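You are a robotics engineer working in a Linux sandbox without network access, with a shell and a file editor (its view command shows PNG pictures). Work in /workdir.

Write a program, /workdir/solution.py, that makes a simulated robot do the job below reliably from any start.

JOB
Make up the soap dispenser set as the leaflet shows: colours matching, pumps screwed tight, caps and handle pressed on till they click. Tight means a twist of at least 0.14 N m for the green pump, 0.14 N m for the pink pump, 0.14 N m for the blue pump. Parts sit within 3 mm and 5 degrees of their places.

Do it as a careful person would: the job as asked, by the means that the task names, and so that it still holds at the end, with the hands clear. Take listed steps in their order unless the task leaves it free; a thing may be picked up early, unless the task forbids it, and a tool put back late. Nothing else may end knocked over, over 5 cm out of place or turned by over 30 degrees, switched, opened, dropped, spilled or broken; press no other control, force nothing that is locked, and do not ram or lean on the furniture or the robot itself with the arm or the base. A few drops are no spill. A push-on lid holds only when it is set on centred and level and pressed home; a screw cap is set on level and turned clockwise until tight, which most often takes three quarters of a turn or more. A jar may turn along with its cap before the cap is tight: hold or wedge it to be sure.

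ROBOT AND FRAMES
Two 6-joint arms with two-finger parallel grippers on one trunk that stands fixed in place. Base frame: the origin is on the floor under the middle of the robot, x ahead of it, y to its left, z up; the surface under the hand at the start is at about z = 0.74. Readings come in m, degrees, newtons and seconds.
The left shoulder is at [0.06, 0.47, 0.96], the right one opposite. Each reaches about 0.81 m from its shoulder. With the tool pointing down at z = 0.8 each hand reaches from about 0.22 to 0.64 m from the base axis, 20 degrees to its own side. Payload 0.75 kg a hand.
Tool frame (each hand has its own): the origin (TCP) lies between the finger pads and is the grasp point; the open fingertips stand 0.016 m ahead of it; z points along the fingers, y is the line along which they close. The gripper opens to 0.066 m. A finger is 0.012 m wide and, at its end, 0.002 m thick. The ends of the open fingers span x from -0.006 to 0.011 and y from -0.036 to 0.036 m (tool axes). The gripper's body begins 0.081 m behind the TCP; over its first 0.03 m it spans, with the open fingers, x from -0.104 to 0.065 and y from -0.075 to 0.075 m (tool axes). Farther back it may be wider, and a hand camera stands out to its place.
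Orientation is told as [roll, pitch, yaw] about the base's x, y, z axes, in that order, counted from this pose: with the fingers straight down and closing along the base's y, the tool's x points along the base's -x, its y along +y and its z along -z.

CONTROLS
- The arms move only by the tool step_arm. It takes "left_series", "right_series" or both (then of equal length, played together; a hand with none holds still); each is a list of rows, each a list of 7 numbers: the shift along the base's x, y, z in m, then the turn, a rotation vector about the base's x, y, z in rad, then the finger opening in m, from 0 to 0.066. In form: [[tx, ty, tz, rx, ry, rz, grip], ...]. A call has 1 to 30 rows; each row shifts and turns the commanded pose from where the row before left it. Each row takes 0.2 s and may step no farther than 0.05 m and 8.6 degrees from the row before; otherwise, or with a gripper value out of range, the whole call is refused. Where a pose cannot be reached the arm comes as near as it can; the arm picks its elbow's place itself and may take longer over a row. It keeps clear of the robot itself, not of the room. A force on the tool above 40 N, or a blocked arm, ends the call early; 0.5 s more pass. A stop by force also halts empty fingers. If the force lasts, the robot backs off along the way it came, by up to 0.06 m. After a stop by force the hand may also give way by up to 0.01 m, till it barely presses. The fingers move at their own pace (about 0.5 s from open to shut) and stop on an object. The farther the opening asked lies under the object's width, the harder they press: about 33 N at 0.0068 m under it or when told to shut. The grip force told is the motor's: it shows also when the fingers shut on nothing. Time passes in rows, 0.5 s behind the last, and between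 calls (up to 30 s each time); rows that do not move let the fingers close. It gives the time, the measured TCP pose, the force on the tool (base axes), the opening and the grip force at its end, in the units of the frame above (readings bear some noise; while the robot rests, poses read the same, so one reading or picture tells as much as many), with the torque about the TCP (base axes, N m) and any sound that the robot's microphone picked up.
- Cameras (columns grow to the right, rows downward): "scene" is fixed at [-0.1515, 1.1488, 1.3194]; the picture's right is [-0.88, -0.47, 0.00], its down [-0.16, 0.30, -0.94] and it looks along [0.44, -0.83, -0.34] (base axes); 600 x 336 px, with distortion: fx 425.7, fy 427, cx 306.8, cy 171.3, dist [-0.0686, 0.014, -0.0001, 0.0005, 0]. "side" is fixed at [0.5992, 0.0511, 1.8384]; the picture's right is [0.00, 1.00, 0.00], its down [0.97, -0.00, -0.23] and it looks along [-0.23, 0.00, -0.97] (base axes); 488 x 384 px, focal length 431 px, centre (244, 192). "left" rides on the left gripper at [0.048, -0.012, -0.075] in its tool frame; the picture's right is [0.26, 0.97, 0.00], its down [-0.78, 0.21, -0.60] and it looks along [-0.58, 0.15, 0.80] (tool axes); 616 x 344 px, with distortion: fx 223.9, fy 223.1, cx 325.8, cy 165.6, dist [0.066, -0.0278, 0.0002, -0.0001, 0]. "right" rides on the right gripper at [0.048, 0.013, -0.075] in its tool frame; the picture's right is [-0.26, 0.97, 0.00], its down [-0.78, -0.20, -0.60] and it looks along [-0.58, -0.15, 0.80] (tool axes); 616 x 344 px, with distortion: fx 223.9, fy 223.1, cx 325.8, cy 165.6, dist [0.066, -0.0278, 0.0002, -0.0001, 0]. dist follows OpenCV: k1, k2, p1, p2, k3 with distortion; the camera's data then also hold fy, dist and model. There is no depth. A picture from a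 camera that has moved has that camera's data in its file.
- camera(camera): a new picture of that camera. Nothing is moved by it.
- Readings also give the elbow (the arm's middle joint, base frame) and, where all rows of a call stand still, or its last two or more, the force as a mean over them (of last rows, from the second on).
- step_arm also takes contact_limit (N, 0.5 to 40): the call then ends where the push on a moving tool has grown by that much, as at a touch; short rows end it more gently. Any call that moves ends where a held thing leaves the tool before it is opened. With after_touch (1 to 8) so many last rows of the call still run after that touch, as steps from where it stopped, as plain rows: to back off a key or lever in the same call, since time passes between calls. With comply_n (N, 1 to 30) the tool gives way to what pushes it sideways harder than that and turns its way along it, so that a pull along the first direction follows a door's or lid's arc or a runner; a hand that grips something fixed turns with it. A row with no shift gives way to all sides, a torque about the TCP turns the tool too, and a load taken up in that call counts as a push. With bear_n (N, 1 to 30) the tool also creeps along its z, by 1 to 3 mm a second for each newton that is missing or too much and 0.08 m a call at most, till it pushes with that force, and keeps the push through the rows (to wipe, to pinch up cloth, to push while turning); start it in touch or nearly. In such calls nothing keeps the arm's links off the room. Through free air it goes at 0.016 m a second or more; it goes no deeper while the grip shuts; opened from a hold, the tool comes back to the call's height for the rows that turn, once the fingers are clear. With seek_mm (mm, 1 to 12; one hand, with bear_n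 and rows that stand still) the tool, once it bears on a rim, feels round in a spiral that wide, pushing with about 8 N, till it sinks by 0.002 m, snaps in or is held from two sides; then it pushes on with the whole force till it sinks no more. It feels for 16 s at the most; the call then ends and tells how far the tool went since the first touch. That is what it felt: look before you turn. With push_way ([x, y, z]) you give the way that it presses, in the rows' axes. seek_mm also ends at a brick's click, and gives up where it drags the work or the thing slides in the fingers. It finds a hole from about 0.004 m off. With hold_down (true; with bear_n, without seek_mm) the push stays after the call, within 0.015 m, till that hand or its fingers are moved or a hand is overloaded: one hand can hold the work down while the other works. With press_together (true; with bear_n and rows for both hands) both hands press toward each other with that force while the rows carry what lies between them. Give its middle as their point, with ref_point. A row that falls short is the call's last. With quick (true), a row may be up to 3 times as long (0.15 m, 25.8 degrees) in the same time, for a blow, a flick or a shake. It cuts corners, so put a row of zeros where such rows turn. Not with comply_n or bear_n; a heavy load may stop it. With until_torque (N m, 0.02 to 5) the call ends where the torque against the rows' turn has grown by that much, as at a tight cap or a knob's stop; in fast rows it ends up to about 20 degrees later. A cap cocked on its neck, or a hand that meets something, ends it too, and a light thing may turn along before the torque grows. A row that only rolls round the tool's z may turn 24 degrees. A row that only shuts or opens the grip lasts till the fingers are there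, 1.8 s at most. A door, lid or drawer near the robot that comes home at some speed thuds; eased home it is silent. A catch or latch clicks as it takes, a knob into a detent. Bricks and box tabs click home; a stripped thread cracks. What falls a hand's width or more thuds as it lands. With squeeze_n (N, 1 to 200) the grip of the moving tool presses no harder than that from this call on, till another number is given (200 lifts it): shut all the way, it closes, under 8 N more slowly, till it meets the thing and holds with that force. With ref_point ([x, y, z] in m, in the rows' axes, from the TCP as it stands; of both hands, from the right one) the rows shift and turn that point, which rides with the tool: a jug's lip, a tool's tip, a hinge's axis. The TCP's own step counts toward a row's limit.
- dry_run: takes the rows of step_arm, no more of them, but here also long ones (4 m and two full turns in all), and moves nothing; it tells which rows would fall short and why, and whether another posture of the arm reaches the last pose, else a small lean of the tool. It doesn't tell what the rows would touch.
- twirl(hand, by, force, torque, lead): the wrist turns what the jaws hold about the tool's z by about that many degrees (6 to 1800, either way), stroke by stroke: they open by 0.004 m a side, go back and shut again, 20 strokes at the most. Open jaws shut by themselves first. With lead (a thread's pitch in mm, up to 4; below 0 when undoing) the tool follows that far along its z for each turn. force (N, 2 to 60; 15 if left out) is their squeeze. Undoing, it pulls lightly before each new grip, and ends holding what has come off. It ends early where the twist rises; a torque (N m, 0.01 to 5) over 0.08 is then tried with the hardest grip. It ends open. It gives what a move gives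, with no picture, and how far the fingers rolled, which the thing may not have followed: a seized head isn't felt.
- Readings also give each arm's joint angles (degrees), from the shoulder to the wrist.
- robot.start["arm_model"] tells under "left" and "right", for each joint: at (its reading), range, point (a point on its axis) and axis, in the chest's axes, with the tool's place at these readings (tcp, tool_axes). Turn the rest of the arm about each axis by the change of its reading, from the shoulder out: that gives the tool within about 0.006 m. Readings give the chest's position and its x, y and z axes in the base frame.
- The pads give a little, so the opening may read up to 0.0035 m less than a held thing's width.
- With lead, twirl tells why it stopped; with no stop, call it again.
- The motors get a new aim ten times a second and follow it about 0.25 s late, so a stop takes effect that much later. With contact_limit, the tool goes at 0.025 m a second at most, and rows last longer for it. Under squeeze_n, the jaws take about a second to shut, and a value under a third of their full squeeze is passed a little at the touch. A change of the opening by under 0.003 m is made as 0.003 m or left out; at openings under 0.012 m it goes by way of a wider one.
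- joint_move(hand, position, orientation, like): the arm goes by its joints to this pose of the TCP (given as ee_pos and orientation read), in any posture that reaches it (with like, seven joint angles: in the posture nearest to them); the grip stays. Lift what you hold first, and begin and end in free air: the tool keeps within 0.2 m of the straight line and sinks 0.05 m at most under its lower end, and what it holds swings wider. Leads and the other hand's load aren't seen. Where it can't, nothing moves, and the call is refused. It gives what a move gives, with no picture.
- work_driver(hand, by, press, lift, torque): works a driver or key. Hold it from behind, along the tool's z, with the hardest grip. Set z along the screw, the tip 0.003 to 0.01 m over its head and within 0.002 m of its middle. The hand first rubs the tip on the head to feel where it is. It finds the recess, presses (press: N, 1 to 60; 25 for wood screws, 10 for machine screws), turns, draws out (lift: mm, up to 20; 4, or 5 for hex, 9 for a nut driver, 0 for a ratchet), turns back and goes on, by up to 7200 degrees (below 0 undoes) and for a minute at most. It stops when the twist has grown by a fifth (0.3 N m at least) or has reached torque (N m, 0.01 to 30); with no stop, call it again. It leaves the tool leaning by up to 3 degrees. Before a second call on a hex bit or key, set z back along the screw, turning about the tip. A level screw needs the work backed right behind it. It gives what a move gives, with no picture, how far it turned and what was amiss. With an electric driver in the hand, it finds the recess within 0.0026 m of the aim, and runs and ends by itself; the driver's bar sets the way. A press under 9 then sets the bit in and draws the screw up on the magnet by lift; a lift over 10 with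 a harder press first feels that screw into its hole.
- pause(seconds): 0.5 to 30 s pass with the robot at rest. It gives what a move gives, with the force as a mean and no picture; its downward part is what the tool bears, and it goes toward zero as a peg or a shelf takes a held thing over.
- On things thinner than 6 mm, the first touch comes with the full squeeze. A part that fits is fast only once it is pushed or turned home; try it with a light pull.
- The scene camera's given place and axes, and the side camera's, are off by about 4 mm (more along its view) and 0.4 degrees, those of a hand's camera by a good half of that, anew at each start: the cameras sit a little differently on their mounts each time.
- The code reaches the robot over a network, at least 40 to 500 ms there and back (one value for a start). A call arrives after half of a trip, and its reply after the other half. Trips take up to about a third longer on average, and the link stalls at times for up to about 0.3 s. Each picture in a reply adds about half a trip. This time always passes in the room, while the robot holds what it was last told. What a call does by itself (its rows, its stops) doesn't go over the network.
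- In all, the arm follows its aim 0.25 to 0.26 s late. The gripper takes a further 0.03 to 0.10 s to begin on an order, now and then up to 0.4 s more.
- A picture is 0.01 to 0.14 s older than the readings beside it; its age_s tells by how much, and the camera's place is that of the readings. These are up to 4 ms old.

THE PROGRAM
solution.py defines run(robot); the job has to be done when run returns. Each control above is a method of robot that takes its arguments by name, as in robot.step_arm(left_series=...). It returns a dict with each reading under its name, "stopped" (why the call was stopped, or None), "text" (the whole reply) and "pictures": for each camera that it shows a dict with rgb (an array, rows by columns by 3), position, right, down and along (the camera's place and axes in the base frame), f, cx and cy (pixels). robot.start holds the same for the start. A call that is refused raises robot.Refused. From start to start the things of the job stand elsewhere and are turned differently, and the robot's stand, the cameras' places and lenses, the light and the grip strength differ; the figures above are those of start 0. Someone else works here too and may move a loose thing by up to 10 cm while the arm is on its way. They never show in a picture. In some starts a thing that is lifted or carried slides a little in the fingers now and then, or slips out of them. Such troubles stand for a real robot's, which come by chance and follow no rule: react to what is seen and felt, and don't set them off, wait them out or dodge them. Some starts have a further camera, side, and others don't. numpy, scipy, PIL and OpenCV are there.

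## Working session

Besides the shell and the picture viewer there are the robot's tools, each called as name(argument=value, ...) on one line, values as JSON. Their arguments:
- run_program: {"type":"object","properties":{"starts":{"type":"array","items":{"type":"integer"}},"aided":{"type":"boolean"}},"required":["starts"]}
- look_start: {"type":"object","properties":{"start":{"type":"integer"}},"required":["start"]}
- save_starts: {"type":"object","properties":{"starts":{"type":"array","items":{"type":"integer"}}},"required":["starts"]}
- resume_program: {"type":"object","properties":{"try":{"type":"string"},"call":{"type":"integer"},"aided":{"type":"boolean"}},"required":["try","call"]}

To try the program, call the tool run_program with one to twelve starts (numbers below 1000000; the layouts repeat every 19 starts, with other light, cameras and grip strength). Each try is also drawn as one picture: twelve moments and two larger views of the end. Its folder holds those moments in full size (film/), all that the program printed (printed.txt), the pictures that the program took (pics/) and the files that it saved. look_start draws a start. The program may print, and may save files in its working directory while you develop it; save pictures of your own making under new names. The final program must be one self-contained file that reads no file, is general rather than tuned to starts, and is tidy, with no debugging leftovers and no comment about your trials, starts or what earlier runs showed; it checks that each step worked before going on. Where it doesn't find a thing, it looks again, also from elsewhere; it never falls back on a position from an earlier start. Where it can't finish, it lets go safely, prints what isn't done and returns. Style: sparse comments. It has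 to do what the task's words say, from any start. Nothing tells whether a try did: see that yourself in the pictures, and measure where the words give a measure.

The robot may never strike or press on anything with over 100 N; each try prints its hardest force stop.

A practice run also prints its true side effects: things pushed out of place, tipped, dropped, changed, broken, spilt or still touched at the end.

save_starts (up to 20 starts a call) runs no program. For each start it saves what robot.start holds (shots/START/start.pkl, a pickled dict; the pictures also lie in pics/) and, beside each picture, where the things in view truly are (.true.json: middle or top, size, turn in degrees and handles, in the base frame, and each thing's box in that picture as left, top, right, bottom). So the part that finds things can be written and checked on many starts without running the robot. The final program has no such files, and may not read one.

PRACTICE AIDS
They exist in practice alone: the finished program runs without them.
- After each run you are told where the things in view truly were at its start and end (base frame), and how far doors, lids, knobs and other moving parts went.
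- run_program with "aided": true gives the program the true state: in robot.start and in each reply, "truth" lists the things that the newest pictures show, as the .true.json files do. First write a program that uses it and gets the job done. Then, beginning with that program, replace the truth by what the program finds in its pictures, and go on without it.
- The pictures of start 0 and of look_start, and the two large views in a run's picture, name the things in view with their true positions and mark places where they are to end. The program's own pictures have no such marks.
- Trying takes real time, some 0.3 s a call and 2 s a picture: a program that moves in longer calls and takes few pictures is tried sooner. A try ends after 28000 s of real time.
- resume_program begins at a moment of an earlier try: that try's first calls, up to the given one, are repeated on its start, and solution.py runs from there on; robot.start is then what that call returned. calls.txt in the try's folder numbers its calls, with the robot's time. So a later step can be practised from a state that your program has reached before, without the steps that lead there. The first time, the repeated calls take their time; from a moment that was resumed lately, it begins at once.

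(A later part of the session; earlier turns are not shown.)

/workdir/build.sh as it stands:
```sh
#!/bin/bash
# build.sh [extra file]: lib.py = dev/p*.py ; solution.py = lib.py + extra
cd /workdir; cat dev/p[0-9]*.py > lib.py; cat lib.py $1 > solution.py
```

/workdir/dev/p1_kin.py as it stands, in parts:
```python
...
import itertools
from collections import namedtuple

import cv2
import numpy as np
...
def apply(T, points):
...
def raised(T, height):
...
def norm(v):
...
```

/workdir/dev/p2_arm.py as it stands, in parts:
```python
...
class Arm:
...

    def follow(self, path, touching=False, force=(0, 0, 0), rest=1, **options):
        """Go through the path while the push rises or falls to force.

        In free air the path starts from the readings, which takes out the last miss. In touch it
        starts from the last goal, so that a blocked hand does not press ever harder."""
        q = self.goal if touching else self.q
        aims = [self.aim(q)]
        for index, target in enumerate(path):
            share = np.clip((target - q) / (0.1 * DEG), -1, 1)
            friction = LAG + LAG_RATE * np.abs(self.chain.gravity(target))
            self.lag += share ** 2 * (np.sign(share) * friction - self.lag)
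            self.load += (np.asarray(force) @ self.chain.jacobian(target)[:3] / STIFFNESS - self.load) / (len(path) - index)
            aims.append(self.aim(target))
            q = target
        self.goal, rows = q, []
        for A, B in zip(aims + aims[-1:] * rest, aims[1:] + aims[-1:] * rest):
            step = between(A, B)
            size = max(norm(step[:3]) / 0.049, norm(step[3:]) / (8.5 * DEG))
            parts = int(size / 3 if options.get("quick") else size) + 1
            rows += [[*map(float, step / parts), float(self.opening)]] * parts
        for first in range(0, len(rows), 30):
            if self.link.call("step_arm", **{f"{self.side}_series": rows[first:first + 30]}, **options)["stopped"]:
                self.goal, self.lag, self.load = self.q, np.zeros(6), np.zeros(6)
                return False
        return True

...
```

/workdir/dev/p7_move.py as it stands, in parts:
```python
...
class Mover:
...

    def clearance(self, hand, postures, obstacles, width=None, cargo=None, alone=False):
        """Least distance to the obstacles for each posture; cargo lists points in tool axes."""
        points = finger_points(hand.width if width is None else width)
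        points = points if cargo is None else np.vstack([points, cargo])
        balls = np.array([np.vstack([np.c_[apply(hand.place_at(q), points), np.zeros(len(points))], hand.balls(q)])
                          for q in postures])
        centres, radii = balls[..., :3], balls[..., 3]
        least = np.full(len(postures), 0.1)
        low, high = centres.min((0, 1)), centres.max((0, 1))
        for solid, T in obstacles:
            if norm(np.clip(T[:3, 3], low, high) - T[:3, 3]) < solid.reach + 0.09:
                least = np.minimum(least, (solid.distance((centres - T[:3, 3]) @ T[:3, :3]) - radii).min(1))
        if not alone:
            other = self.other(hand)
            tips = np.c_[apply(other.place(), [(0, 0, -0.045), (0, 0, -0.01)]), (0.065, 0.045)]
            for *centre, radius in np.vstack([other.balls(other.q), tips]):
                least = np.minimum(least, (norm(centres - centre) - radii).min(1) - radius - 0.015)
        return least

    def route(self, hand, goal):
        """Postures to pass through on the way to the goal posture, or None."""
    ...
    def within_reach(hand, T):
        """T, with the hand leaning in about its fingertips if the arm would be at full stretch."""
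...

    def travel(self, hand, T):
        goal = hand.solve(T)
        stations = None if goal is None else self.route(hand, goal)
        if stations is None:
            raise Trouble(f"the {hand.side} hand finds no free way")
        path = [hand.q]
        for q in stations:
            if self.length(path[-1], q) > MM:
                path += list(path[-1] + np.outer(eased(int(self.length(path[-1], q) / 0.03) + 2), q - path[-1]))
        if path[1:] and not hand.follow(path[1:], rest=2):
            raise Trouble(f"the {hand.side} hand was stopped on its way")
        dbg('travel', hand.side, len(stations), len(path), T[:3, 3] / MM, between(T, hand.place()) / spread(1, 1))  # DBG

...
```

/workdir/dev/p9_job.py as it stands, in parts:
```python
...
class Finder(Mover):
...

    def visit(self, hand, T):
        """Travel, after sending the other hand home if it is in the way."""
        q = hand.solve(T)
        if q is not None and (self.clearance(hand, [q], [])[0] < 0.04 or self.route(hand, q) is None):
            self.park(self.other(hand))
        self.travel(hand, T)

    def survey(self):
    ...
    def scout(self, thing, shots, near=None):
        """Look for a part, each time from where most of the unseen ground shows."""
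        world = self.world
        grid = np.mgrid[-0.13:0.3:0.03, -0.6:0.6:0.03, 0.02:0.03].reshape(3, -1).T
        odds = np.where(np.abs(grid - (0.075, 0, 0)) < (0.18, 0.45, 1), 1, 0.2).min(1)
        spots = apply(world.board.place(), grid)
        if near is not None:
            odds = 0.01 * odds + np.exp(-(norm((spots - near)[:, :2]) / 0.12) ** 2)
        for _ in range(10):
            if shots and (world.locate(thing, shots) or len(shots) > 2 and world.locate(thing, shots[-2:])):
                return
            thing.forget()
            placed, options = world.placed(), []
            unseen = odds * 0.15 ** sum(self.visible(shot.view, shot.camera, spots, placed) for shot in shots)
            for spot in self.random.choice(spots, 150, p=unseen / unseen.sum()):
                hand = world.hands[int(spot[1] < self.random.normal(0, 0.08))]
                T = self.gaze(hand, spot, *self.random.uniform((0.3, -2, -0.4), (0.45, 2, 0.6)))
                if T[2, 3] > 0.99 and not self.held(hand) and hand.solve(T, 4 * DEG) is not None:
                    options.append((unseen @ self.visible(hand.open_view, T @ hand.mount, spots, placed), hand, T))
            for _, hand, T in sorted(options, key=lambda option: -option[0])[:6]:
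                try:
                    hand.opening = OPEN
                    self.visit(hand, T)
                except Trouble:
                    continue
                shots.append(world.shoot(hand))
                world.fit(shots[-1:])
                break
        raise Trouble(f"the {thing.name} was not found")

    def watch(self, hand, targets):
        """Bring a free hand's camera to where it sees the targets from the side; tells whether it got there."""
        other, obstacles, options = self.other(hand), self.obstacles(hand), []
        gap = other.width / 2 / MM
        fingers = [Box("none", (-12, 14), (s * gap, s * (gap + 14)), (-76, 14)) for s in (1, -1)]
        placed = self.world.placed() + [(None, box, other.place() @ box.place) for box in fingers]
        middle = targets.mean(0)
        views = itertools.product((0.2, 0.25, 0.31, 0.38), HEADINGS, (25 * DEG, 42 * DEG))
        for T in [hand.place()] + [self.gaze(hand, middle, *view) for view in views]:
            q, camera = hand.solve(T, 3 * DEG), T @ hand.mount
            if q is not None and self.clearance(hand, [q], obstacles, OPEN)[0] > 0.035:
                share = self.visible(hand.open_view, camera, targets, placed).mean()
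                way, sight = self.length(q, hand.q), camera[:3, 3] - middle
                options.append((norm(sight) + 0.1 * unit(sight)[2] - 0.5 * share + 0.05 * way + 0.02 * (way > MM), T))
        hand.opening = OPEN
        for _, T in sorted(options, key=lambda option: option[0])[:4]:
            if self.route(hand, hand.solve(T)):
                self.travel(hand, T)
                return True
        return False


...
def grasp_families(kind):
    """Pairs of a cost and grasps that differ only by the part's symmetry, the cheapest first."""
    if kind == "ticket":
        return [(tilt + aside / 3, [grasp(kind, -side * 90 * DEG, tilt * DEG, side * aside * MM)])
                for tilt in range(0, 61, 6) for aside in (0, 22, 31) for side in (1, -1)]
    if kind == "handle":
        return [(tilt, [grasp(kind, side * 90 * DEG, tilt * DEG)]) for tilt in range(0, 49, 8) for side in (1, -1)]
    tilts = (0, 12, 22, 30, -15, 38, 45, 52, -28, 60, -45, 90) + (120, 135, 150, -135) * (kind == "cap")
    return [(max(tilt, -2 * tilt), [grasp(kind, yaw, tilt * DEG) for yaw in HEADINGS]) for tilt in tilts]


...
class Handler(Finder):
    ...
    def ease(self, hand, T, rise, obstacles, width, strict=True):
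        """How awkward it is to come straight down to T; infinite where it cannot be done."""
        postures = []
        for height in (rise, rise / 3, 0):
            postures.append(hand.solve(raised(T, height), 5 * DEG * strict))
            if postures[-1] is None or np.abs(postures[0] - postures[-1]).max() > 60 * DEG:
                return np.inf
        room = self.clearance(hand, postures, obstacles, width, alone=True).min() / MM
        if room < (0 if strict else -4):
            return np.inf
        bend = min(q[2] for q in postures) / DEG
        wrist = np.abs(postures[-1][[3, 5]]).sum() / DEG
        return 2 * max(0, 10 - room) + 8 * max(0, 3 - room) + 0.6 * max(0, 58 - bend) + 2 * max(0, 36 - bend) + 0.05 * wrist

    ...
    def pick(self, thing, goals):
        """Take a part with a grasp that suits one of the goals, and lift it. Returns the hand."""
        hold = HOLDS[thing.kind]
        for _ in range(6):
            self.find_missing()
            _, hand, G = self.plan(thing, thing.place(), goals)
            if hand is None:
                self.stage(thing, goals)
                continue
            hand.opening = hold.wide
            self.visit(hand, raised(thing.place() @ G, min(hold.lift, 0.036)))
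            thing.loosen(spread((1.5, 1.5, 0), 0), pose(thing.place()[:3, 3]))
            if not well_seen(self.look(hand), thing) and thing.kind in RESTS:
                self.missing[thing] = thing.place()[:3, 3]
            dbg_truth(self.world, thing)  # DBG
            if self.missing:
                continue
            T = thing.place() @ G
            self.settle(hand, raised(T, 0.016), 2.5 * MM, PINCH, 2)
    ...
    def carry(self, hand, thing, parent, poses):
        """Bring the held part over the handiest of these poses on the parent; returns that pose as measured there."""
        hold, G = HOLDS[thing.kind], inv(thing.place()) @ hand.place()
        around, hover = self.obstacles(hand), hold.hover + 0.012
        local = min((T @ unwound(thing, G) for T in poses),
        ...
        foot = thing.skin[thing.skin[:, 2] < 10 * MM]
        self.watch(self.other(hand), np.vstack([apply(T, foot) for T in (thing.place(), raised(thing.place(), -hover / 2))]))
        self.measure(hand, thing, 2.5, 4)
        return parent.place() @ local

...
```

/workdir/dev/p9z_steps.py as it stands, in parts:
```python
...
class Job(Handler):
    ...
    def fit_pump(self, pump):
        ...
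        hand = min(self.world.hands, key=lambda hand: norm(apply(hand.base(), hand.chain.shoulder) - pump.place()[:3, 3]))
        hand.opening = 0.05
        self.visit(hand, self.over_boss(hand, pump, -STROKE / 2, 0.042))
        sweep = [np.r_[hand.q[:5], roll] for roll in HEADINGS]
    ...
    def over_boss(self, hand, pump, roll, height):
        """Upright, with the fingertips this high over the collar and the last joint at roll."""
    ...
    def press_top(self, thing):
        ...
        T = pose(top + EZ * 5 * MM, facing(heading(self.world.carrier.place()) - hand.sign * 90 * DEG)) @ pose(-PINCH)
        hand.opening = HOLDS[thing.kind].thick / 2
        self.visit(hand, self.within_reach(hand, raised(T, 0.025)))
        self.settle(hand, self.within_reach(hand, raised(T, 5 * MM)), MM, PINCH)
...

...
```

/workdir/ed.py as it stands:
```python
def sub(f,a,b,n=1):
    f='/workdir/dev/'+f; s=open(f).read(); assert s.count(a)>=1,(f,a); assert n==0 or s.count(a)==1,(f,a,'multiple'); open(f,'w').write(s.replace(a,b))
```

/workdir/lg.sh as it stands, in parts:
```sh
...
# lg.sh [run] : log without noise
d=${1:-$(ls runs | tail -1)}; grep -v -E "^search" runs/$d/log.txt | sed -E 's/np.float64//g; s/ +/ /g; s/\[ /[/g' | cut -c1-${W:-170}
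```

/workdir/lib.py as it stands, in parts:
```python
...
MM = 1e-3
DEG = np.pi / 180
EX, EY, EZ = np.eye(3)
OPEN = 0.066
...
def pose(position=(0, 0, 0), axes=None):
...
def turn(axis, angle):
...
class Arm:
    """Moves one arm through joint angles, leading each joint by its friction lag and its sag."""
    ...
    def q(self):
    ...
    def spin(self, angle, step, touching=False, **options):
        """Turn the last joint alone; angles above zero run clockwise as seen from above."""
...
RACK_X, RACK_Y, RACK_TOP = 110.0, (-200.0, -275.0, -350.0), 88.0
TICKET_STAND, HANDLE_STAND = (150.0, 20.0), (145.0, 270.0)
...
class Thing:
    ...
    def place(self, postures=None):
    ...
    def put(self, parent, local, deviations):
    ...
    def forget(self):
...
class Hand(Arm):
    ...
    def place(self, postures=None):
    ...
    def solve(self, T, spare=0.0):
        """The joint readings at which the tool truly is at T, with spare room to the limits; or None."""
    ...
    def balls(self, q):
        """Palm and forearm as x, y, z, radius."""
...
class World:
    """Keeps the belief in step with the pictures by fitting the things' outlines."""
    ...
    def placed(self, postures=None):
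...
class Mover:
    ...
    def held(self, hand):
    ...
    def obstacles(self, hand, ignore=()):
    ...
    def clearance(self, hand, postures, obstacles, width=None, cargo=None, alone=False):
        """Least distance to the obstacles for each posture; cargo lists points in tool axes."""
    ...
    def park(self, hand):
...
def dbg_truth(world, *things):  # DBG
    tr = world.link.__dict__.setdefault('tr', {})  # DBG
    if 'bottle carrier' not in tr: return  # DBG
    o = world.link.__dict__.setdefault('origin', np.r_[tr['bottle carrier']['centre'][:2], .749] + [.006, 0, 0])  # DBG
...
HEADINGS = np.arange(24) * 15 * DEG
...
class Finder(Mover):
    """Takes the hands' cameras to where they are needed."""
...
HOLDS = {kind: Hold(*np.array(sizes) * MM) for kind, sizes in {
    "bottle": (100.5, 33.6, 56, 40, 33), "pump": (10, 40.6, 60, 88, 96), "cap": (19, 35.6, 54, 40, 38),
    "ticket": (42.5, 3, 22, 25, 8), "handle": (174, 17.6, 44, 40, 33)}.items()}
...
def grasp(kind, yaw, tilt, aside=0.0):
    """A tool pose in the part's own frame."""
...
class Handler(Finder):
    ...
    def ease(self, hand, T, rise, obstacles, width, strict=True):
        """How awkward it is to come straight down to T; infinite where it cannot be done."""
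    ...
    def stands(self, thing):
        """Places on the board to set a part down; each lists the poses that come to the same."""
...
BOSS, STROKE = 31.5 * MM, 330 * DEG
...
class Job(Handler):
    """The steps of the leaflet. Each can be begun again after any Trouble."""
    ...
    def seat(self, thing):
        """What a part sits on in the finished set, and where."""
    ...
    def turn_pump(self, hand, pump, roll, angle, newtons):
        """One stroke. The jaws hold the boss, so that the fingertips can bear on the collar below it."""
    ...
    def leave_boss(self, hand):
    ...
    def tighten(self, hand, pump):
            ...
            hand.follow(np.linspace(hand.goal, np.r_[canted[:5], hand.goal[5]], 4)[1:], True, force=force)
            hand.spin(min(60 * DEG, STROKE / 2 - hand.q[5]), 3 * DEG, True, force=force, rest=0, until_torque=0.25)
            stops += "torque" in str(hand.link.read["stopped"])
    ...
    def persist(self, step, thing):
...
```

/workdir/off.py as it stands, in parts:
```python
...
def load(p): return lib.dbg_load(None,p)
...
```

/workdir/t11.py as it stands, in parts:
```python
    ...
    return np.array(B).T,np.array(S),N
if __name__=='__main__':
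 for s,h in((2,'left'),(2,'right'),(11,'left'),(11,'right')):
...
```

```bash
cd /workdir && cat > ks.py <<'EOF'
# kinematic dry run of the whole job: ks.py starts...
import os; os.environ['DBGLOG']='/tmp/ks%d.txt'%os.getpid()
import sys, json, time, pickle
import lib
from lib import *
LOG=[]
lib.dbg=lambda *a: LOG.append(' '.join(map(str,a)))
lib.dbg_truth=lambda *a: None
lib.dbg_rel=lambda *a: ''
class FLink:
    def __init__(s,st): s.read=dict(st); s.clicks=0; s.calls=0; s.rows=0; s.pics=0
realq=Arm.q.fget
Arm.q=property(lambda s: s.__dict__.setdefault('_q',None) if s.__dict__.get('_q') is not None else realq(s))
Arm.width=property(lambda s: s.__dict__.get('_w',OPEN))
def follow(s,path,touching=False,force=(0,0,0),rest=1,**o):
    job=s.link.job; th=job.held(s)
    if s.opening>0: s._w=s.opening
    if job.world.board.known:
        fine=np.vstack([np.linspace(a,b,3)[1:] for a,b in zip([s.q]+list(path),path)])
        ign=[job.cur]
        c=job.clearance(s,fine,job.obstacles(s,ign)).min()
        if c<4*MM:
            who=[t.name for t in job.world.things if t.known and t is not job.cur and job.clearance(s,fine,[(so,T) for tt,so,T in job.world.placed() if tt is t],alone=True).min()<4*MM]
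            job.near[(job.cur.name,tuple(who))]=min(job.near.get((job.cur.name,tuple(who)),9),round(c/MM,1))
    s._q=np.array(path[-1]); s.goal=s._q; s.link.calls+=1; s.link.rows+=len(path)+rest
    s.link.read['stopped']='torque' if 'until_torque' in o else None
    if force[2]<-8 and job.cur.kind in('cap','handle'): s.link.clicks+=1
    return True
Arm.follow=follow
def grip(s,o):
    s.opening=o; j=s.link.job; s.link.calls+=1; s.link.rows+=3
    s._w=o if o>0 else (BOSS if j.cur.kind=='pump' and j.cur.parent is not j.world.board else HOLDS[j.cur.kind].thick-MM)
Arm.grip=grip
class Seen(dict):
    def __missing__(s,k): return (50,50)
def look(s,*h): s.world.link.pics+=len(h); return Seen()
Finder.look=look
Job.face_label=lambda s,h,p: (h.spin(-STROKE/2-h.q[5],22*DEG), s.turn_pump(h,p,-STROKE/2,3,0), s.leave_boss(h))
def setup(S,seed=0):
    st=pickle.load(open(f'shots/{S}/start.pkl','rb')); link=FLink(st); w=World(link); job=Job(w); link.job=job; job.cur=w.board; job.near={}
    tr={}
    for c in ('left','right','scene','side'):
        tr.update({t['name']:t for t in json.load(open(f'shots/{S}/pics/000_{c}.true.json'))['things']})
    for h in w.hands: job.park(h)
    rng=np.random.default_rng(S+seed); w.belief.x[:36]=rng.normal(0,1,36)*np.sqrt(np.diag(w.belief.P)[:36])
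    o=np.r_[tr['bottle carrier']['centre'][:2],.749]+[.006,0,0]; z=np.zeros(6)
    w.board.put(None,pose(o),z); w.carrier.put(w.board,pose(),z)
    w.ticket.put(w.board,pose(np.r_[TICKET_STAND,0]*MM),z); w.handle.put(w.board,pose(np.r_[HANDLE_STAND,0]*MM),z)
    for t in w.things[4:]:
        u=tr[t.name]; c=np.array(u['centre'])-o
        if u['tilt']>45: T=pose(c)@turn(EZ,(u['yaw']+float(os.environ.get('LY',0)))*DEG)@turn(EY,90*DEG)@pose(-EZ*.053)
        else: T=pose((c[0],c[1],RACK_TOP*MM*(t.kind=='pump')))
        t.put(w.board,T,z)
    return w,job
if __name__=='__main__':
  for S in map(int,sys.argv[1:]):
    LOG.clear(); t0=time.process_time(); w,job=setup(S)
    steps=([(job.fit_bottle,b) for b in w.bottles.values()]+[(job.fit_pump,p) for p in w.pumps.values()]+[(job.fit_cap,c) for c in w.caps.values()]+[(job.fit_ticket,w.ticket),(job.fit_handle,w.handle)])
    out=[]
    for f,t in steps:
        job.cur=t; n=len(LOG)
        try: job.persist(f,t)
        except Trouble as e:
            out.append(f'FAIL {t.name} {e}'); t.put(*job.seat(t),np.zeros(6))
        pl=[l.split() for l in LOG[n:] if l.startswith('plan')]; tb={l.split(' ',2)[2] for l in LOG[n:] if l.startswith('TROUBLE')}
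        if pl:
            p=pl[-1]; i=p.index('tilt'); out.append(f"{t.kind[0]}:{p[i-2]}{p[i-1][0]}{p[i+1]}"+(f'x{len(pl)}' if len(pl)>1 else '')+(str(tb) if tb else ''))
    print(S,w.board.place()[:2,3],' '.join(out),'| calls',w.link.calls,'rows',w.link.rows,'pics',w.link.pics,'cpu %.0f'%(time.process_time()-t0),job.near or '',flush=True)
    open(f'/tmp/ks_{S}.txt','w').write('\n'.join(LOG))
EOF
./build.sh; (OMP_NUM_THREADS=1 timeout 500 python3 ks.py 0 1 2 3 4 5 6 7 8 9 > /tmp/a.txt 2>&1 &  OMP_NUM_THREADS=1 timeout 500 python3 ks.py 10 11 12 13 14 15 16 17 18 > /tmp/b.txt 2>&1; wait); cat /tmp/a.txt /tmp/b.txt | sed 's/np.float64//g'
```

```text
0 [0.36 0.08] b:4l0 b:4l0 b:6l0 p:96r45 p:67r22 p:44r12 c:59r38 c:37r22 FAIL blue cap no hand can bring the blue cap to its place t:27l0 h:6l0 | calls 315 rows 2682 pics 51 cpu 110 {('green pump', ('board', 'pink pump')): (1.3), ('green pump', ('pink pump',)): (1.9), ('green pump', ('green bottle',)): (0.7), ('pink pump', ('board',)): (2.2), ('pink pump', ('pink bottle',)): (2.1), ('blue pump', ('board',)): (2.9), ('blue pump', ('blue bottle',)): (2.8), ('green cap', ('green pump',)): (2.5), ('pink cap', ('pink pump',)): (2.5), ('ticket', ('pink cap',)): (1.8), ('handle', ('pink bottle', 'pink pump', 'pink cap')): (-0.1)}
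1 [ 0.36 -0.07] b:31l22 b:30l22 b:51l30 p:40r12 p:18r0 p:18r0 c:17r0 c:3r0 c:6r0 t:58r6 h:41l24 | calls 332 rows 2716 pics 55 cpu 28 {('green pump', ('board',)): (2.9), ('green pump', ('green bottle',)): (2.8), ('pink pump', ('board',)): (3.8), ('pink pump', ()): (3.4), ('pink pump', ('pink bottle',)): (2.7), ('blue pump', ('board',)): (3.8), ('blue pump', ()): (0.5), ('blue pump', ('blue bottle',)): (2.2), ('blue cap', ()): (-13.7), ('ticket', ('blue cap',)): (0.6)}
2 [ 0.31 -0.02] b:4l0 b:12l0 b:26l12 p:41r12 p:19r0 p:18r0 c:24r12 c:10r0 c:4r0 t:40r12 h:18l8 | calls 333 rows 2756 pics 55 cpu 23 {('green pump', ('board',)): (2.9), ('green pump', ('green bottle',)): (2.8), ('green pump', ()): (3.4), ('pink pump', ('board',)): (3.8), ('pink pump', ()): (0.9), ('pink pump', ('pink bottle',)): (1.0), ('blue pump', ('board',)): (3.8), ('blue pump', ('blue bottle',)): (2.7), ('ticket', ()): (-7.0), ('ticket', ('pink cap', 'blue cap')): (1.0)}
3 [ 0.31 -0.07] b:42l12 b:23l12 b:40l30 p:21r0 p:19r0 p:19r0 c:5r0 c:3r0 c:6r0 t:25r0 h:33l24 | calls 334 rows 2905 pics 55 cpu 26 {('green bottle', ('handle',)): (3.4), ('green pump', ('board',)): (3.8), ('green pump', ('green bottle',)): (2.7), ('pink pump', ('board',)): (3.8), ('pink pump', ('pink bottle',)): (2.7), ('blue pump', ('board',)): (3.8), ('blue pump', ('blue bottle',)): (2.7), ('green cap', ()): (-18.7), ('pink cap', ()): (-18.7), ('blue cap', ()): (-18.7), ('blue cap', ('board',)): (1.7), ('ticket', ('pink cap',)): (1.9)}
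4 [0.31 0.08] b:37l22 b:4l0 b:4l0 p:83r30 p:62r22 p:39r12 c:72r45 c:37r12 c:16r0 t:16l0 h:5l0 | calls 334 rows 2893 pics 55 cpu 33 {('green pump', ('board',)): (1.9), ('green pump', ('green bottle',)): (1.6), ('pink pump', ('board',)): (2.2), ('pink pump', ('pink bottle',)): (2.1), ('blue pump', ('board',)): (2.9), ('blue pump', ('blue bottle',)): (2.8), ('blue pump', ()): (3.6), ('green cap', ('green pump',)): (2.5), ('pink cap', ('pink pump',)): (2.5), ('blue cap', ()): (-6.4), ('ticket', ()): (-2.1), ('ticket', ('pink cap',)): (1.8), ('handle', ('pink bottle', 'pink pump', 'pink cap')): (-2.3)}
Traceback (most recent call last):
  File "/workdir/ks.py", line 57, in <module>
    LOG.clear(); t0=time.process_time(); w,job=setup(S)
                                               ~~~~~^^^
  File "/workdir/ks.py", line 46, in setup
    o=np.r_[tr['bottle carrier']['centre'][:2],.749]+[.006,0,0]; z=np.zeros(6)
            ~~^^^^^^^^^^^^^^^^^^
KeyError: 'bottle carrier'
10 [ 0.31 -0.02] b:4l0 b:9l0 b:25l12 p:43r12 p:20r0 p:18r0 c:22r12 c:3r0 c:3r0 t:39l12 h:18l8 | calls 334 rows 2815 pics 55 cpu 29 {('green pump', ('board',)): (2.9), ('green pump', ('green bottle',)): (2.8), ('pink pump', ('board',)): (3.8), ('pink pump', ('pink bottle',)): (2.7), ('blue pump', ('board',)): (3.8), ('blue pump', ('blue bottle',)): (2.7), ('green cap', ('green pump',)): (2.5), ('pink cap', ()): (-17.0), ('blue cap', ()): (-19.8), ('ticket', ()): (-12.5), ('ticket', ('green cap', 'pink cap')): (2.8), ('handle', ('pink bottle', 'pink cap')): (1.7)}
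11 [ 0.31 -0.02] b:4l0 b:9l0 b:25l12 p:43r12 p:21r0 p:19r0 c:27r12 c:4r0 c:10r0 t:39l12 h:18l8 | calls 333 rows 2806 pics 55 cpu 31 {('green pump', ('board',)): (2.9), ('green pump', ('green bottle',)): (2.8), ('pink pump', ('board',)): (3.8), ('pink pump', ()): (-1.1), ('pink pump', ('pink bottle',)): (-1.0), ('blue pump', ('board',)): (3.8), ('blue pump', ('blue bottle',)): (2.7), ('green cap', ('green pump',)): (2.5), ('ticket', ('green cap', 'pink cap')): (2.8), ('handle', ('pink bottle', 'pink pump', 'pink cap')): (1.0)}
12 [ 0.41 -0.02] b:10l0 b:24l12 b:39l22 p:66r22 p:45r12 p:24r0 c:36r22 c:23r12 c:43r22 t:99r48 h:38l24 | calls 331 rows 2805 pics 55 cpu 34 {('green pump', ('board',)): (2.2), ('green pump', ('green bottle',)): (2.1), ('pink pump', ('board',)): (2.9), ('pink pump', ('pink bottle',)): (2.8), ('pink pump', ()): (3.8), ('blue pump', ('board',)): (3.8), ('blue pump', ('blue bottle',)): (2.7), ('green cap', ('green pump',)): (2.5), ('pink cap', ('pink pump',)): (2.5), ('ticket', ('blue cap',)): (2.6), ('ticket', ('blue bottle', 'blue cap')): (2.7), ('handle', ('blue bottle', 'blue pump', 'blue cap')): (-10.9)}
13 [0.31 0.08] b:5l0 b:4l0 b:11l0 p:81r30 p:61r22 p:32r0 c:54r30 c:38r12 c:12r0 t:16l0 h:5l0 | calls 333 rows 2870 pics 55 cpu 31 {('green pump', ('board',)): (1.9), ('green pump', ('green bottle',)): (1.6), ('pink pump', ('board',)): (2.2), ('pink pump', ('pink bottle',)): (2.1), ('blue pump', ('board',)): (3.8), ('blue pump', ()): (2.0), ('blue pump', ('blue bottle',)): (2.0), ('green cap', ('green pump',)): (2.8), ('pink cap', ('pink pump',)): (2.5), ('ticket', ('pink cap',)): (1.8), ('handle', ('pink bottle', 'pink pump', 'pink cap')): (-0.7)}
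14 [0.36 0.03] b:5l0 b:5l0 b:25l12{'the left hand finds no free way'} p:72r22 p:48r12 p:26r0 c:41r22 c:28r12 c:7r0 t:40l12 h:12l0 | calls 334 rows 2854 pics 55 cpu 52 {('green pump', ('board',)): (2.2), ('green pump', ('green bottle',)): (2.1), ('pink pump', ('board',)): (2.9), ('pink pump', ('pink bottle',)): (2.8), ('blue pump', ('board',)): (3.8), ('blue pump', ('blue bottle',)): (2.7), ('green cap', ('green pump',)): (2.5), ('pink cap', ('pink pump',)): (2.5), ('ticket', ('green cap', 'pink cap')): (2.8), ('handle', ('pink bottle', 'pink pump', 'pink cap')): (0.6)}
15 [ 0.31 -0.07] b:8l0 b:43l22 b:43l22 p:21r0 p:19r0 p:19r0 c:3r0 c:3r0 c:4r0 t:24r0 h:33l24{'the left hand finds no free way'} | calls 333 rows 2828 pics 55 cpu 37 {('green pump', ('board',)): (3.8), ('green pump', ()): (1.3), ('green pump', ('green bottle',)): (1.4), ('pink pump', ('board',)): (3.8), ('pink pump', ('pink bottle',)): (2.7), ('blue pump', ('board',)): (3.8), ('blue pump', ()): (1.5), ('blue pump', ('blue bottle',)): (2.7), ('ticket', ('pink cap',)): (1.9)}
16 [ 0.31 -0.07] b:7l0 b:22l12 b:41l22 p:21r0 p:18r0 p:19r0 c:3r0 c:24r12 c:20r0 t:26r0 h:32l16{'the left hand finds no free way'} | calls 332 rows 2870 pics 55 cpu 37 {('green pump', ('board',)): (3.8), ('green pump', ('green bottle',)): (2.7), ('pink pump', ('board',)): (3.8), ('pink pump', ('pink bottle',)): (2.7), ('blue pump', ('board',)): (3.8), ('blue pump', ('blue bottle',)): (2.7), ('blue cap', ('carrier',)): (3.7), ('blue cap', ()): (-10.7), ('ticket', ('pink cap',)): (1.9)}
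17 [0.41 0.08] b:4l0 b:4l0 b:15l0 p:99r52 p:79r30 p:62r22 c:68r38 c:61r30 c:32r22 t:58l6 h:10l0 | calls 335 rows 2951 pics 55 cpu 37 {('green pump', ('board',)): (1.7), ('green pump', ('green bottle', 'pink bottle')): (0.7), ('pink pump', ('board',)): (1.9), ('pink pump', ('pink bottle',)): (1.5), ('blue pump', ('board',)): (2.2), ('blue pump', ('blue bottle',)): (2.1), ('green cap', ('green pump',)): (2.5), ('pink cap', ('board',)): (3.3), ('pink cap', ('pink pump',)): (2.5), ('blue cap', ('blue pump',)): (2.5), ('ticket', ('green cap',)): (0.4), ('handle', ('green pump', 'green cap')): (-3.1)}
18 [0.36 0.03] b:27l12 b:4l0 b:18l12 p:71r22 p:47r12 p:25r0 c:46r22 c:42r12 c:9r0 t:42l12 h:13l0 | calls 334 rows 2810 pics 55 cpu 31 {('green pump', ('board',)): (2.2), ('green pump', ('green bottle',)): (2.1), ('pink pump', ('board',)): (2.9), ('pink pump', ('pink bottle',)): (2.8), ('blue pump', ('board',)): (3.8), ('blue pump', ('blue bottle',)): (2.7), ('green cap', ('green pump',)): (2.5), ('pink cap', ('pink pump',)): (2.5), ('blue cap', ()): (-7.6), ('ticket', ()): (-1.4), ('ticket', ('green cap', 'pink cap')): (2.7), ('handle', ('pink bottle', 'pink pump', 'green cap', 'pink cap')): (0.6)}
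```

```bash
cd /workdir && python3 - <<'EOF'
from ks import *
w,job=setup(0)
for t in w.things[4:]: print(t.name,t.local[:3,3]/MM)
EOF
grep -n "blue cap" /tmp/ks_0.txt | head
```

```text
green bottle [-40. 183.   0.]
pink bottle [ 90. 355.   0.]
blue bottle [ 83. 212.   0.]
green pump [ 110. -200.   88.]
pink pump [ 110. -275.   88.]
blue pump [ 110. -350.   88.]
green cap [ 173. -405.    0.]
pink cap [   5. -142.    0.]
blue cap [ 175. -189.    0.]
239:TROUBLE 284 no hand can bring the blue cap to its place
240:TROUBLE 284 no hand can bring the blue cap to its place
241:TROUBLE 284 no hand can bring the blue cap to its place
242:TROUBLE 284 no hand can bring the blue cap to its place
243:TROUBLE 284 no hand can bring the blue cap to its place
244:TROUBLE 284 no hand can bring the blue cap to its place
245:TROUBLE 284 no hand can bring the blue cap to its place
```

View /workdir/start0/pics/000_side.png

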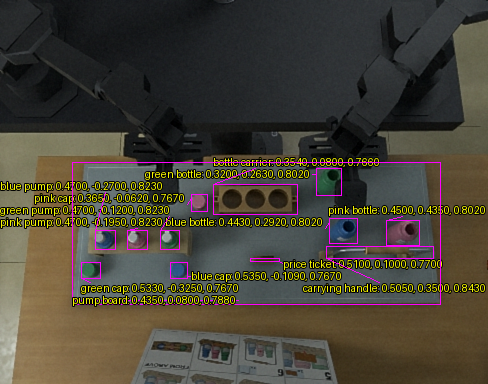

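```bash
cd /workdir && python3 - <<'EOF'
from ks import *
w,job=setup(0); th=w.caps['blue']; h=w.hands[1]
print(h.chain.upper,h.chain.fore,h.chain.hand,h.chain.crook/DEG,h.chain.low/DEG,h.chain.high/DEG)
for p in w.pumps.values(): p.forget()
ob=job.obstacles(h,[th])
for tilt in (0,5,8,12,22):
    o=[]
    for yaw in HEADINGS:
        T=th.place()@grasp('cap',yaw,tilt*DEG); q=h.solve(T); q2=h.solve(raised(T,.04))
        if q is not None:
            c=[job.clearance(h,[q],ob,wd,alone=True)[0]/MM for wd in (.054,.046)]
            if c[1]>-8:o.append((round(yaw/DEG),round(q[2]/DEG),q2 is not None,np.round(c).tolist()))
    print(tilt,o)
# all caps/bottles over layouts
for S in list(range(19)):
    try: w,job=setup(S)
    except KeyError:
        try: w,job=setup(S+19)
        except KeyError as e: print(S,e); continue
    print(S,w.board.place()[:2,3],[tuple((t.local[:2,3]/MM).round().astype(int).tolist()) for t in w.things[4:] if t.kind!='pump'])
EOF
```

```text
0.3058804505031337 0.3000034833131109 0.1997553253357717 11.223540153199824 [-175. -104.    2. -175. -105. -175.] [175.  70. 178. 175. 126. 175.]
0 [(0, 33, True, [9.0, 9.0]), (15, 33, True, [2.0, 3.0]), (30, 33, True, [0.0, 0.0]), (45, 33, True, [-3.0, 0.0]), (60, 33, True, [-2.0, -1.0]), (75, 33, True, [-1.0, -0.0]), (90, 33, True, [-1.0, -1.0]), (105, 33, True, [-1.0, 0.0]), (120, 33, True, [-1.0, -1.0]), (135, 33, True, [-1.0, -1.0]), (150, 33, True, [-1.0, -1.0]), (165, 33, True, [1.0, 2.0]), (180, 34, True, [9.0, 9.0]), (195, 34, True, [2.0, 3.0]), (210, 34, True, [-1.0, -2.0]), (225, 34, True, [-1.0, -1.0]), (240, 34, True, [-3.0, -1.0]), (255, 34, True, [-2.0, -1.0]), (270, 34, True, [-5.0, -5.0]), (285, 34, True, [-0.0, 0.0]), (300, 34, True, [-0.0, -0.0]), (315, 34, True, [0.0, 0.0]), (330, 33, True, [0.0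, 0.0]), (345, 33, True, [2.0, 3.0])]
5 [(0, 45, True, [5.0, 4.0]), (15, 46, True, [-2.0, -1.0]), (30, 47, True, [-0.0, -2.0]), (45, 47, True, [-0.0, 0.0]), (60, 46, True, [-4.0, -3.0]), (75, 45, True, [-3.0, -1.0]), (90, 42, True, [-1.0, -1.0]), (105, 39, True, [-2.0, -1.0]), (120, 35, True, [-3.0, -1.0]), (135, 30, True, [-2.0, -1.0]), (300, 31, True, [0.0, 0.0]), (315, 36, True, [0.0, 0.0]), (330, 39, True, [0.0, 0.0]), (345, 42, True, [0.0, 0.0])]
8 [(0, 50, True, [4.0, 1.0]), (15, 52, True, [-4.0, -0.0]), (30, 53, True, [-1.0, -3.0]), (45, 53, True, [-1.0, -1.0]), (60, 52, True, [-3.0, -2.0]), (75, 50, True, [-4.0, -2.0]), (90, 47, True, [-1.0, -1.0]), (105, 42, True, [-1.0, -1.0]), (120, 36, True, [-2.0, -1.0]), (135, 28, True, [-1.0, -1.0]), (300, 29, True, [-1.0, -1.0]), (315, 37, True, [-1.0, -1.0]), (330, 42, True, [-1.0, -1.0]), (345, 47, True, [-1.0, -1.0])]
12 [(0, 56, True, [0.0, 0.0]), (15, 59, True, [-3.0, -1.0]), (30, 60, True, [-2.0, -5.0]), (45, 60, True, [-4.0, -4.0]), (60, 59, True, [-4.0, -4.0]), (75, 56, True, [-4.0, -4.0]), (90, 51, True, [-4.0, -4.0]), (105, 45, True, [-4.0, -4.0]), (120, 37, True, [-2.0, -2.0]), (315, 37, True, [-4.0, -4.0]), (330, 46, True, [-4.0, -4.0]), (345, 52, True, [-4.0, -4.0])]
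22 [(90, 61, True, [-3.0, -3.0]), (105, 51, True, [-3.0, -3.0]), (120, 38, True, [-3.0, -3.0]), (315, 38, True, [-3.0, -3.0])]
0 [0.36 0.08] [(-40, 183), (90, 355), (83, 212), (173, -405), (5, -142), (175, -189)]
1 [ 0.36 -0.07] [(132, 101), (-40, 215), (75, 393), (-59, -192), (18, -378), (212, -200)]
2 [ 0.31 -0.02] [(36, 192), (229, 234), (129, 103), (0, -343), (203, -101), (189, -232)]
3 [ 0.31 -0.07] [(173, 125), (88, 364), (79, 207), (153, -420), (128, -85), (77, -424)]
4 [0.31 0.08] [(233, -24), (177, 104), (1, 174), (176, -166), (30, -276), (7, -420)]
5 [ 0.31 -0.12] [(154, -89), (203, 308), (94, 305), (81, 16), (-14, -146), (-36, -409)]
6 [ 0.41 -0.12] [(67, 174), (217, 183), (-26, 424), (101, 26), (207, -348), (146, -109)]
7 [ 0.41 -0.07] [(74, 266), (226, 322), (41, 445), (-10, -402), (173, -298), (140, -115)]
8 [0.36 0.03] [(-1, 524), (192, 111), (35, 154), (172, -386), (3, -175), (60, -443)]
9 [ 0.41 -0.02] [(-42, 190), (226, 237), (-15, 403), (-5, -294), (66, -25), (33, -361)]
10 [ 0.31 -0.02] [(27, 277), (103, 88), (45, 398), (-48, -171), (-43, -370), (214, -211)]
11 [ 0.31 -0.02] [(82, 108), (22, 423), (78, 288), (93, -63), (38, -444), (172, -262)]
12 [ 0.41 -0.02] [(-54, 379), (-48, 209), (36, 382), (-26, -176), (35, -441), (202, -197)]
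13 [0.31 0.08] [(89, 219), (69, 409), (213, 253), (49, -373), (-57, -423), (211, -330)]
14 [0.36 0.03] [(-48, 201), (-22, 416), (205, 306), (156, -73), (83, -433), (189, -399)]
15 [ 0.31 -0.07] [(78, 324), (226, 95), (-19, 233), (212, -249), (96, -86), (192, -374)]
16 [ 0.31 -0.07] [(55, 195), (81, 359), (-48, 391), (188, -351), (164, -250), (74, -95)]
17 [0.41 0.08] [(76, 282), (84, 184), (0, 169), (-64, -406), (225, -246), (32, -260)]
18 [0.36 0.03] [(209, 109), (-17, 300), (-28, 386), (56, -433), (183, -127), (73, -117)]
```

```bash
cd /workdir && python3 - <<'EOF'
from ks import *
w,job=setup(0); th=w.caps['blue']; h=w.hands[1]
for t in w.things[4:-1]: t.put(*job.seat(t),np.zeros(6))
st=job.stands(th); print([s[0][:2,3]/MM for s in st[:5]])
around=job.obstacles(h,[th]); now=th.place(); itself=[(s,now@s.place) for s in th.solids]
print([round(min(999,job.ease(h,now@grasp('cap',y,0),.04,around+itself,.054))) for y in HEADINGS])
print([h.solve(raised(now@grasp('cap',0,0),z))//DEG for z in (0,.04)])
EOF
sed -n 225,240p /tmp/ks_0.txt
```

```text
[array([ -60., -160.]), array([ 90., -85.]), array([  45., -220.]), array([ -60., -295.]), array([90., 65.])]
[999, 999, 999, 999, 999, 999, 999, 999, 999, 999, 999, 999, 999, 999, 999, 999, 999, 999, 999, 999, 999, 999, 999, 999]
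[array([36., 65., 33., -3., 82., 36.]), array([36., 62., 30., -3., 87., 36.])]
   settle [ -0.    0.  -16.3   0.   -0.   -0. ]
   settle [ 0.   0.  -3.3  0.  -0.   0. ]
   settle [-0.   0.  -0.1  0.  -0.   0. ]
gripped pink cap 0.0346 0.1 [ 0.01 -0.02  0.08 -0.01  0.01 -0.  ]
travel right 3 25 [358.21  77.12 944.08] [ 0. -0.  0. -0. -0.  0.]
travel left 1 13 [372.89 219.6  990.27] [ 0. -0.  0.  0. -0. -0.]
   settle [ -2.    1.2 -13.    0.    0.   -0. ]
   settle [-0.1 -0.  -2.6  0.6 -0.3  0. ]
   settle [-0.1 -0.1  0.   0.6 -0.3  0. ]
lower pink cap [ 0. -0. -0.] [0.6 0.4 1. ]
lower pink cap [ 0. -0. -0.] [0.6 0.4 1. ]
lower pink cap [ 0.  0. -0.] [0.6 0.4 1. ]
press 9 [358.21  77.12 894.08] [0.6 0.4 1. ] 0.0346
confirm pink cap (50, 50) 0.0
TROUBLE 284 no hand can bring the blue cap to its place
TROUBLE 284 no hand can bring the blue cap to its place
```

```bash
cd /workdir && python3 - <<'EOF'
from ed import sub
# opening changes on arrival
sub('p2_arm.py','''    def follow(self, path, touching=False, force=(0, 0, 0), rest=1, **options):
        """Go through the path while the push rises or falls to force.
''','''    def follow(self, path, touching=False, force=(0, 0, 0), rest=1, opening=None, **options):
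        """Go through the path while the push rises or falls to force; then rest, and set the opening.
''')
sub('p2_arm.py','''        for A, B in zip(aims + aims[-1:] * rest, aims[1:] + aims[-1:] * rest):''','''        for A, B in zip(aims, aims[1:]):''')
sub('p2_arm.py','''        for first in range(0, len(rows), 30):''','''        self.opening = opening or self.opening
        rows += [[0.0] * 6 + [float(self.opening)]] * rest
        for first in range(0, len(rows), 30):''')
sub('p7_move.py','''width=None, cargo=None, alone=False):
        """Least distance to the obstacles for each posture; cargo lists points in tool axes."""''','''width=None, cargo=None, sinks=(0,)):
        """Least distance for each posture to the obstacles, and to the other arm as lowered by each of sinks."""''')
sub('p7_move.py','''        if not alone:
            other = self.other(hand)
            tips = np.c_[apply(other.place(), [(0, 0, -0.045), (0, 0, -0.01)]), (0.065, 0.045)]
            for *centre, radius in np.vstack([other.balls(other.q), tips]):
                least = np.minimum(least, (norm(centres - centre) - radii).min(1) - radius - 0.015)''','''        other = self.other(hand)
        for sink in sinks:
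            tips = np.c_[apply(other.place(), [(0, 0, -0.045), (0, 0, -0.01)]), (0.065, 0.045)]
            for *centre, radius in np.vstack([other.balls(other.q), tips]):
                least = np.minimum(least, (norm(centres - centre + EZ * sink) - radii).min(1) - radius - 0.015 + sink / 4)''')
sub('p7_move.py','''    def travel(self, hand, T):''','''    def travel(self, hand, T, opening=None):''')
sub('p7_move.py','''        if path[1:] and not hand.follow(path[1:], rest=2):''','''        if not hand.follow(path[1:], rest=2, opening=opening):''')
sub('p9_job.py','''    def visit(self, hand, T):
        """Travel, after sending the other hand home if it is in the way."""
        q = hand.solve(T)
        if q is not None and (self.clearance(hand, [q], [])[0] < 0.04 or self.route(hand, q) is None):
            self.park(self.other(hand))
        self.travel(hand, T)
''','''    def visit(self, hand, T, opening=None):
        """Travel, after sending the other hand home if it is in the way."""
        q = hand.solve(T)
        if q is not None and self.clearance(hand, [q], [], sinks=(0, -0.04))[0] > 0.04:
            with suppress(Trouble):
                return self.travel(hand, T, opening)
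        self.park(self.other(hand))
        self.travel(hand, T, opening)
''')
sub('p1_kin.py','from collections import namedtuple\n','from collections import namedtuple\nfrom contextlib import suppress\n')
sub('p9_job.py','''                    hand.opening = OPEN
                    self.visit(hand, T)
''','''                    self.visit(hand, T, OPEN)
''')
sub('p9_job.py','''    def watch(self, hand, targets):''','''    def watch(self, hand, targets, sink=0.0):''')
sub('p9_job.py','''self.clearance(hand, [q], obstacles, OPEN)[0] > 0.035''','''self.clearance(hand, [q], obstacles, OPEN, sinks=(0, sink))[0] > 0.035''')
sub('p9_job.py','''        hand.opening = OPEN
        for _, T in sorted(options, key=lambda option: option[0])[:4]:
            if self.route(hand, hand.solve(T)):
                self.travel(hand, T)
                return True
        return False
''','''        for _, T in sorted(options, key=lambda option: option[0])[:4]:
            with suppress(Trouble):
                return self.travel(hand, T, OPEN)
''')
sub('p9_job.py','''from the side; tells whether it got there."""''','''from the side, clear of the other's way down."""''')
sub('p9_job.py','''alone=True).min()''','''sinks=()).min()''')
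sub('p9_job.py','''raised(T, height), 5 * DEG * strict''','''raised(T, height), 2.5 * DEG * strict''')
sub('p9_job.py','''tilts = (0, 12, 22,''','''tilts = (0, 5, 12, 22,''')
sub('p9_job.py','''            hand.opening = hold.wide
            self.visit(hand, raised(thing.place() @ G, min(hold.lift, 0.036)))''','''            self.visit(hand, raised(thing.place() @ G, min(hold.lift, 0.036)), hold.wide)''')
sub('p9_job.py','''raised(thing.place(), -hover / 2))]))''','''raised(thing.place(), -hover / 2))]), hover)''')
sub('p9z_steps.py','''        hand.opening = 0.05
        self.visit(hand, self.over_boss(hand, pump, -STROKE / 2, 0.042))''','''        self.visit(hand, self.over_boss(hand, pump, -STROKE / 2, 0.042), 0.05)''')
sub('p9z_steps.py','''        hand.opening = HOLDS[thing.kind].thick / 2
        self.visit(hand, self.within_reach(hand, raised(T, 0.025)))''','''        self.visit(hand, self.within_reach(hand, raised(T, 0.025)), HOLDS[thing.kind].thick / 2)''')
EOF
sed -i 's/alone=True/sinks=()/' ks.py
python3 - <<'EOF'
s=open('/workdir/ks.py').read()
s=s.replace("""    for c in ('left','right','scene','side'):
        tr.update({t['name']:t for t in json.load(open(f'shots/{S}/pics/000_{c}.true.json'))['things']})""","""    for c,s in itertools.product(('left','right','scene','side'),(S%19,S%19+19)):
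        tr.update({t['name']:t for t in json.load(open(f'shots/{s}/pics/000_{c}.true.json'))['things']})""")
s=s.replace("if c<4*MM:","if c<1*MM:").replace(".min()<4*MM]",".min()<1*MM]")
open('/workdir/ks.py','w').write(s)
EOF
cat > ksall.sh <<'EOF'
#!/bin/bash
cd /workdir; ./build.sh; export OMP_NUM_THREADS=1 OPENBLAS_NUM_THREADS=1
timeout 560 python3 ks.py 0 1 2 3 4 5 6 7 8 9 > /tmp/a.txt 2>&1 &
timeout 560 python3 ks.py 10 11 12 13 14 15 16 17 18 > /tmp/b.txt 2>&1; wait; cat /tmp/a.txt /tmp/b.txt | sed 's/np.float64//g'
EOF
chmod +x ksall.sh; ./ksall.sh
```

```text
Traceback (most recent call last):
  File "/workdir/ks.py", line 62, in <module>
    try: job.persist(f,t)
         ~~~~~~~~~~~^^^^^
  File "/workdir/lib.py", line 1786, in persist
    return step(thing)
  File "/workdir/lib.py", line 1774, in fit_handle
    hand, goal = self.bring(handle, TURNS[::12])
                 ~~~~~~~~~~^^^^^^^^^^^^^^^^^^^^^
  File "/workdir/lib.py", line 1542, in bring
    return hand, pose(self.dither) @ self.carry(hand, thing, parent, poses)
                                     ~~~~~~~~~~^^^^^^^^^^^^^^^^^^^^^^^^^^^^
  File "/workdir/lib.py", line 1468, in carry
    self.watch(self.other(hand), np.vstack([apply(T, foot) for T in (thing.place(), raised(thing.place(), -hover / 2))]), hover)
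    ~~~~~~~~~~^^^^^^^^^^^^^^^^^^^^^^^^^^^^^^^^^^^^^^^^^^^^^^^^^^^^^^^^^^^^^^^^^^^^^^^^^^^^^^^^^^^^^^^^^^^^^^^^^^^^^^^^^^^^^^^^^^
  File "/workdir/lib.py", line 1311, in watch
    return self.travel(hand, T, OPEN)
           ~~~~~~~~~~~^^^^^^^^^^^^^^^
  File "/workdir/lib.py", line 1110, in travel
    if not hand.follow(path[1:], rest=2, opening=opening):
           ~~~~~~~~~~~^^^^^^^^^^^^^^^^^^^^^^^^^^^^^^^^^^^
  File "/workdir/ks.py", line 19, in follow
    fine=np.vstack([np.linspace(a,b,3)[1:] for a,b in zip([s.q]+list(path),path)])
ValueError: need at least one array to concatenate
10 [ 0.31 -0.02] b:4l0 b:9l0 b:25l12 p:43r12 p:20r0 p:18r0 c:22r12 c:3r0 c:3r0 t:39l12 h:18l8 | calls 335 rows 2932 pics 55 cpu 33 
11 [ 0.31 -0.02] b:4l0 b:9l0 b:25l12 p:43r12 p:21r0 p:19r0 c:23r5 c:4r0 c:10r0 t:39l12 h:18l8 | calls 333 rows 2777 pics 55 cpu 25 {('pink pump', ()): (-1.1), ('green cap', ()): (-12.7), ('pink cap', ()): (-5.4)}
12 [ 0.41 -0.02] b:9l5 b:24l12 b:39l22 p:66r22 p:45r12 p:24r0 c:36r22 c:23r12 c:32r5 t:99r48 h:38l24 | calls 333 rows 2834 pics 55 cpu 19 
Traceback (most recent call last):
  File "/workdir/ks.py", line 62, in <module>
    try: job.persist(f,t)
         ~~~~~~~~~~~^^^^^
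  File "/workdir/lib.py", line 1786, in persist
    return step(thing)
  File "/workdir/lib.py", line 1774, in fit_handle
    hand, goal = self.bring(handle, TURNS[::12])
                 ~~~~~~~~~~^^^^^^^^^^^^^^^^^^^^^
  File "/workdir/lib.py", line 1542, in bring
    return hand, pose(self.dither) @ self.carry(hand, thing, parent, poses)
                                     ~~~~~~~~~~^^^^^^^^^^^^^^^^^^^^^^^^^^^^
  File "/workdir/lib.py", line 1468, in carry
    self.watch(self.other(hand), np.vstack([apply(T, foot) for T in (thing.place(), raised(thing.place(), -hover / 2))]), hover)
    ~~~~~~~~~~^^^^^^^^^^^^^^^^^^^^^^^^^^^^^^^^^^^^^^^^^^^^^^^^^^^^^^^^^^^^^^^^^^^^^^^^^^^^^^^^^^^^^^^^^^^^^^^^^^^^^^^^^^^^^^^^^^
  File "/workdir/lib.py", line 1311, in watch
    return self.travel(hand, T, OPEN)
           ~~~~~~~~~~~^^^^^^^^^^^^^^^
  File "/workdir/lib.py", line 1110, in travel
    if not hand.follow(path[1:], rest=2, opening=opening):
           ~~~~~~~~~~~^^^^^^^^^^^^^^^^^^^^^^^^^^^^^^^^^^^
  File "/workdir/ks.py", line 19, in follow
    fine=np.vstack([np.linspace(a,b,3)[1:] for a,b in zip([s.q]+list(path),path)])
ValueError: need at least one array to concatenate
```

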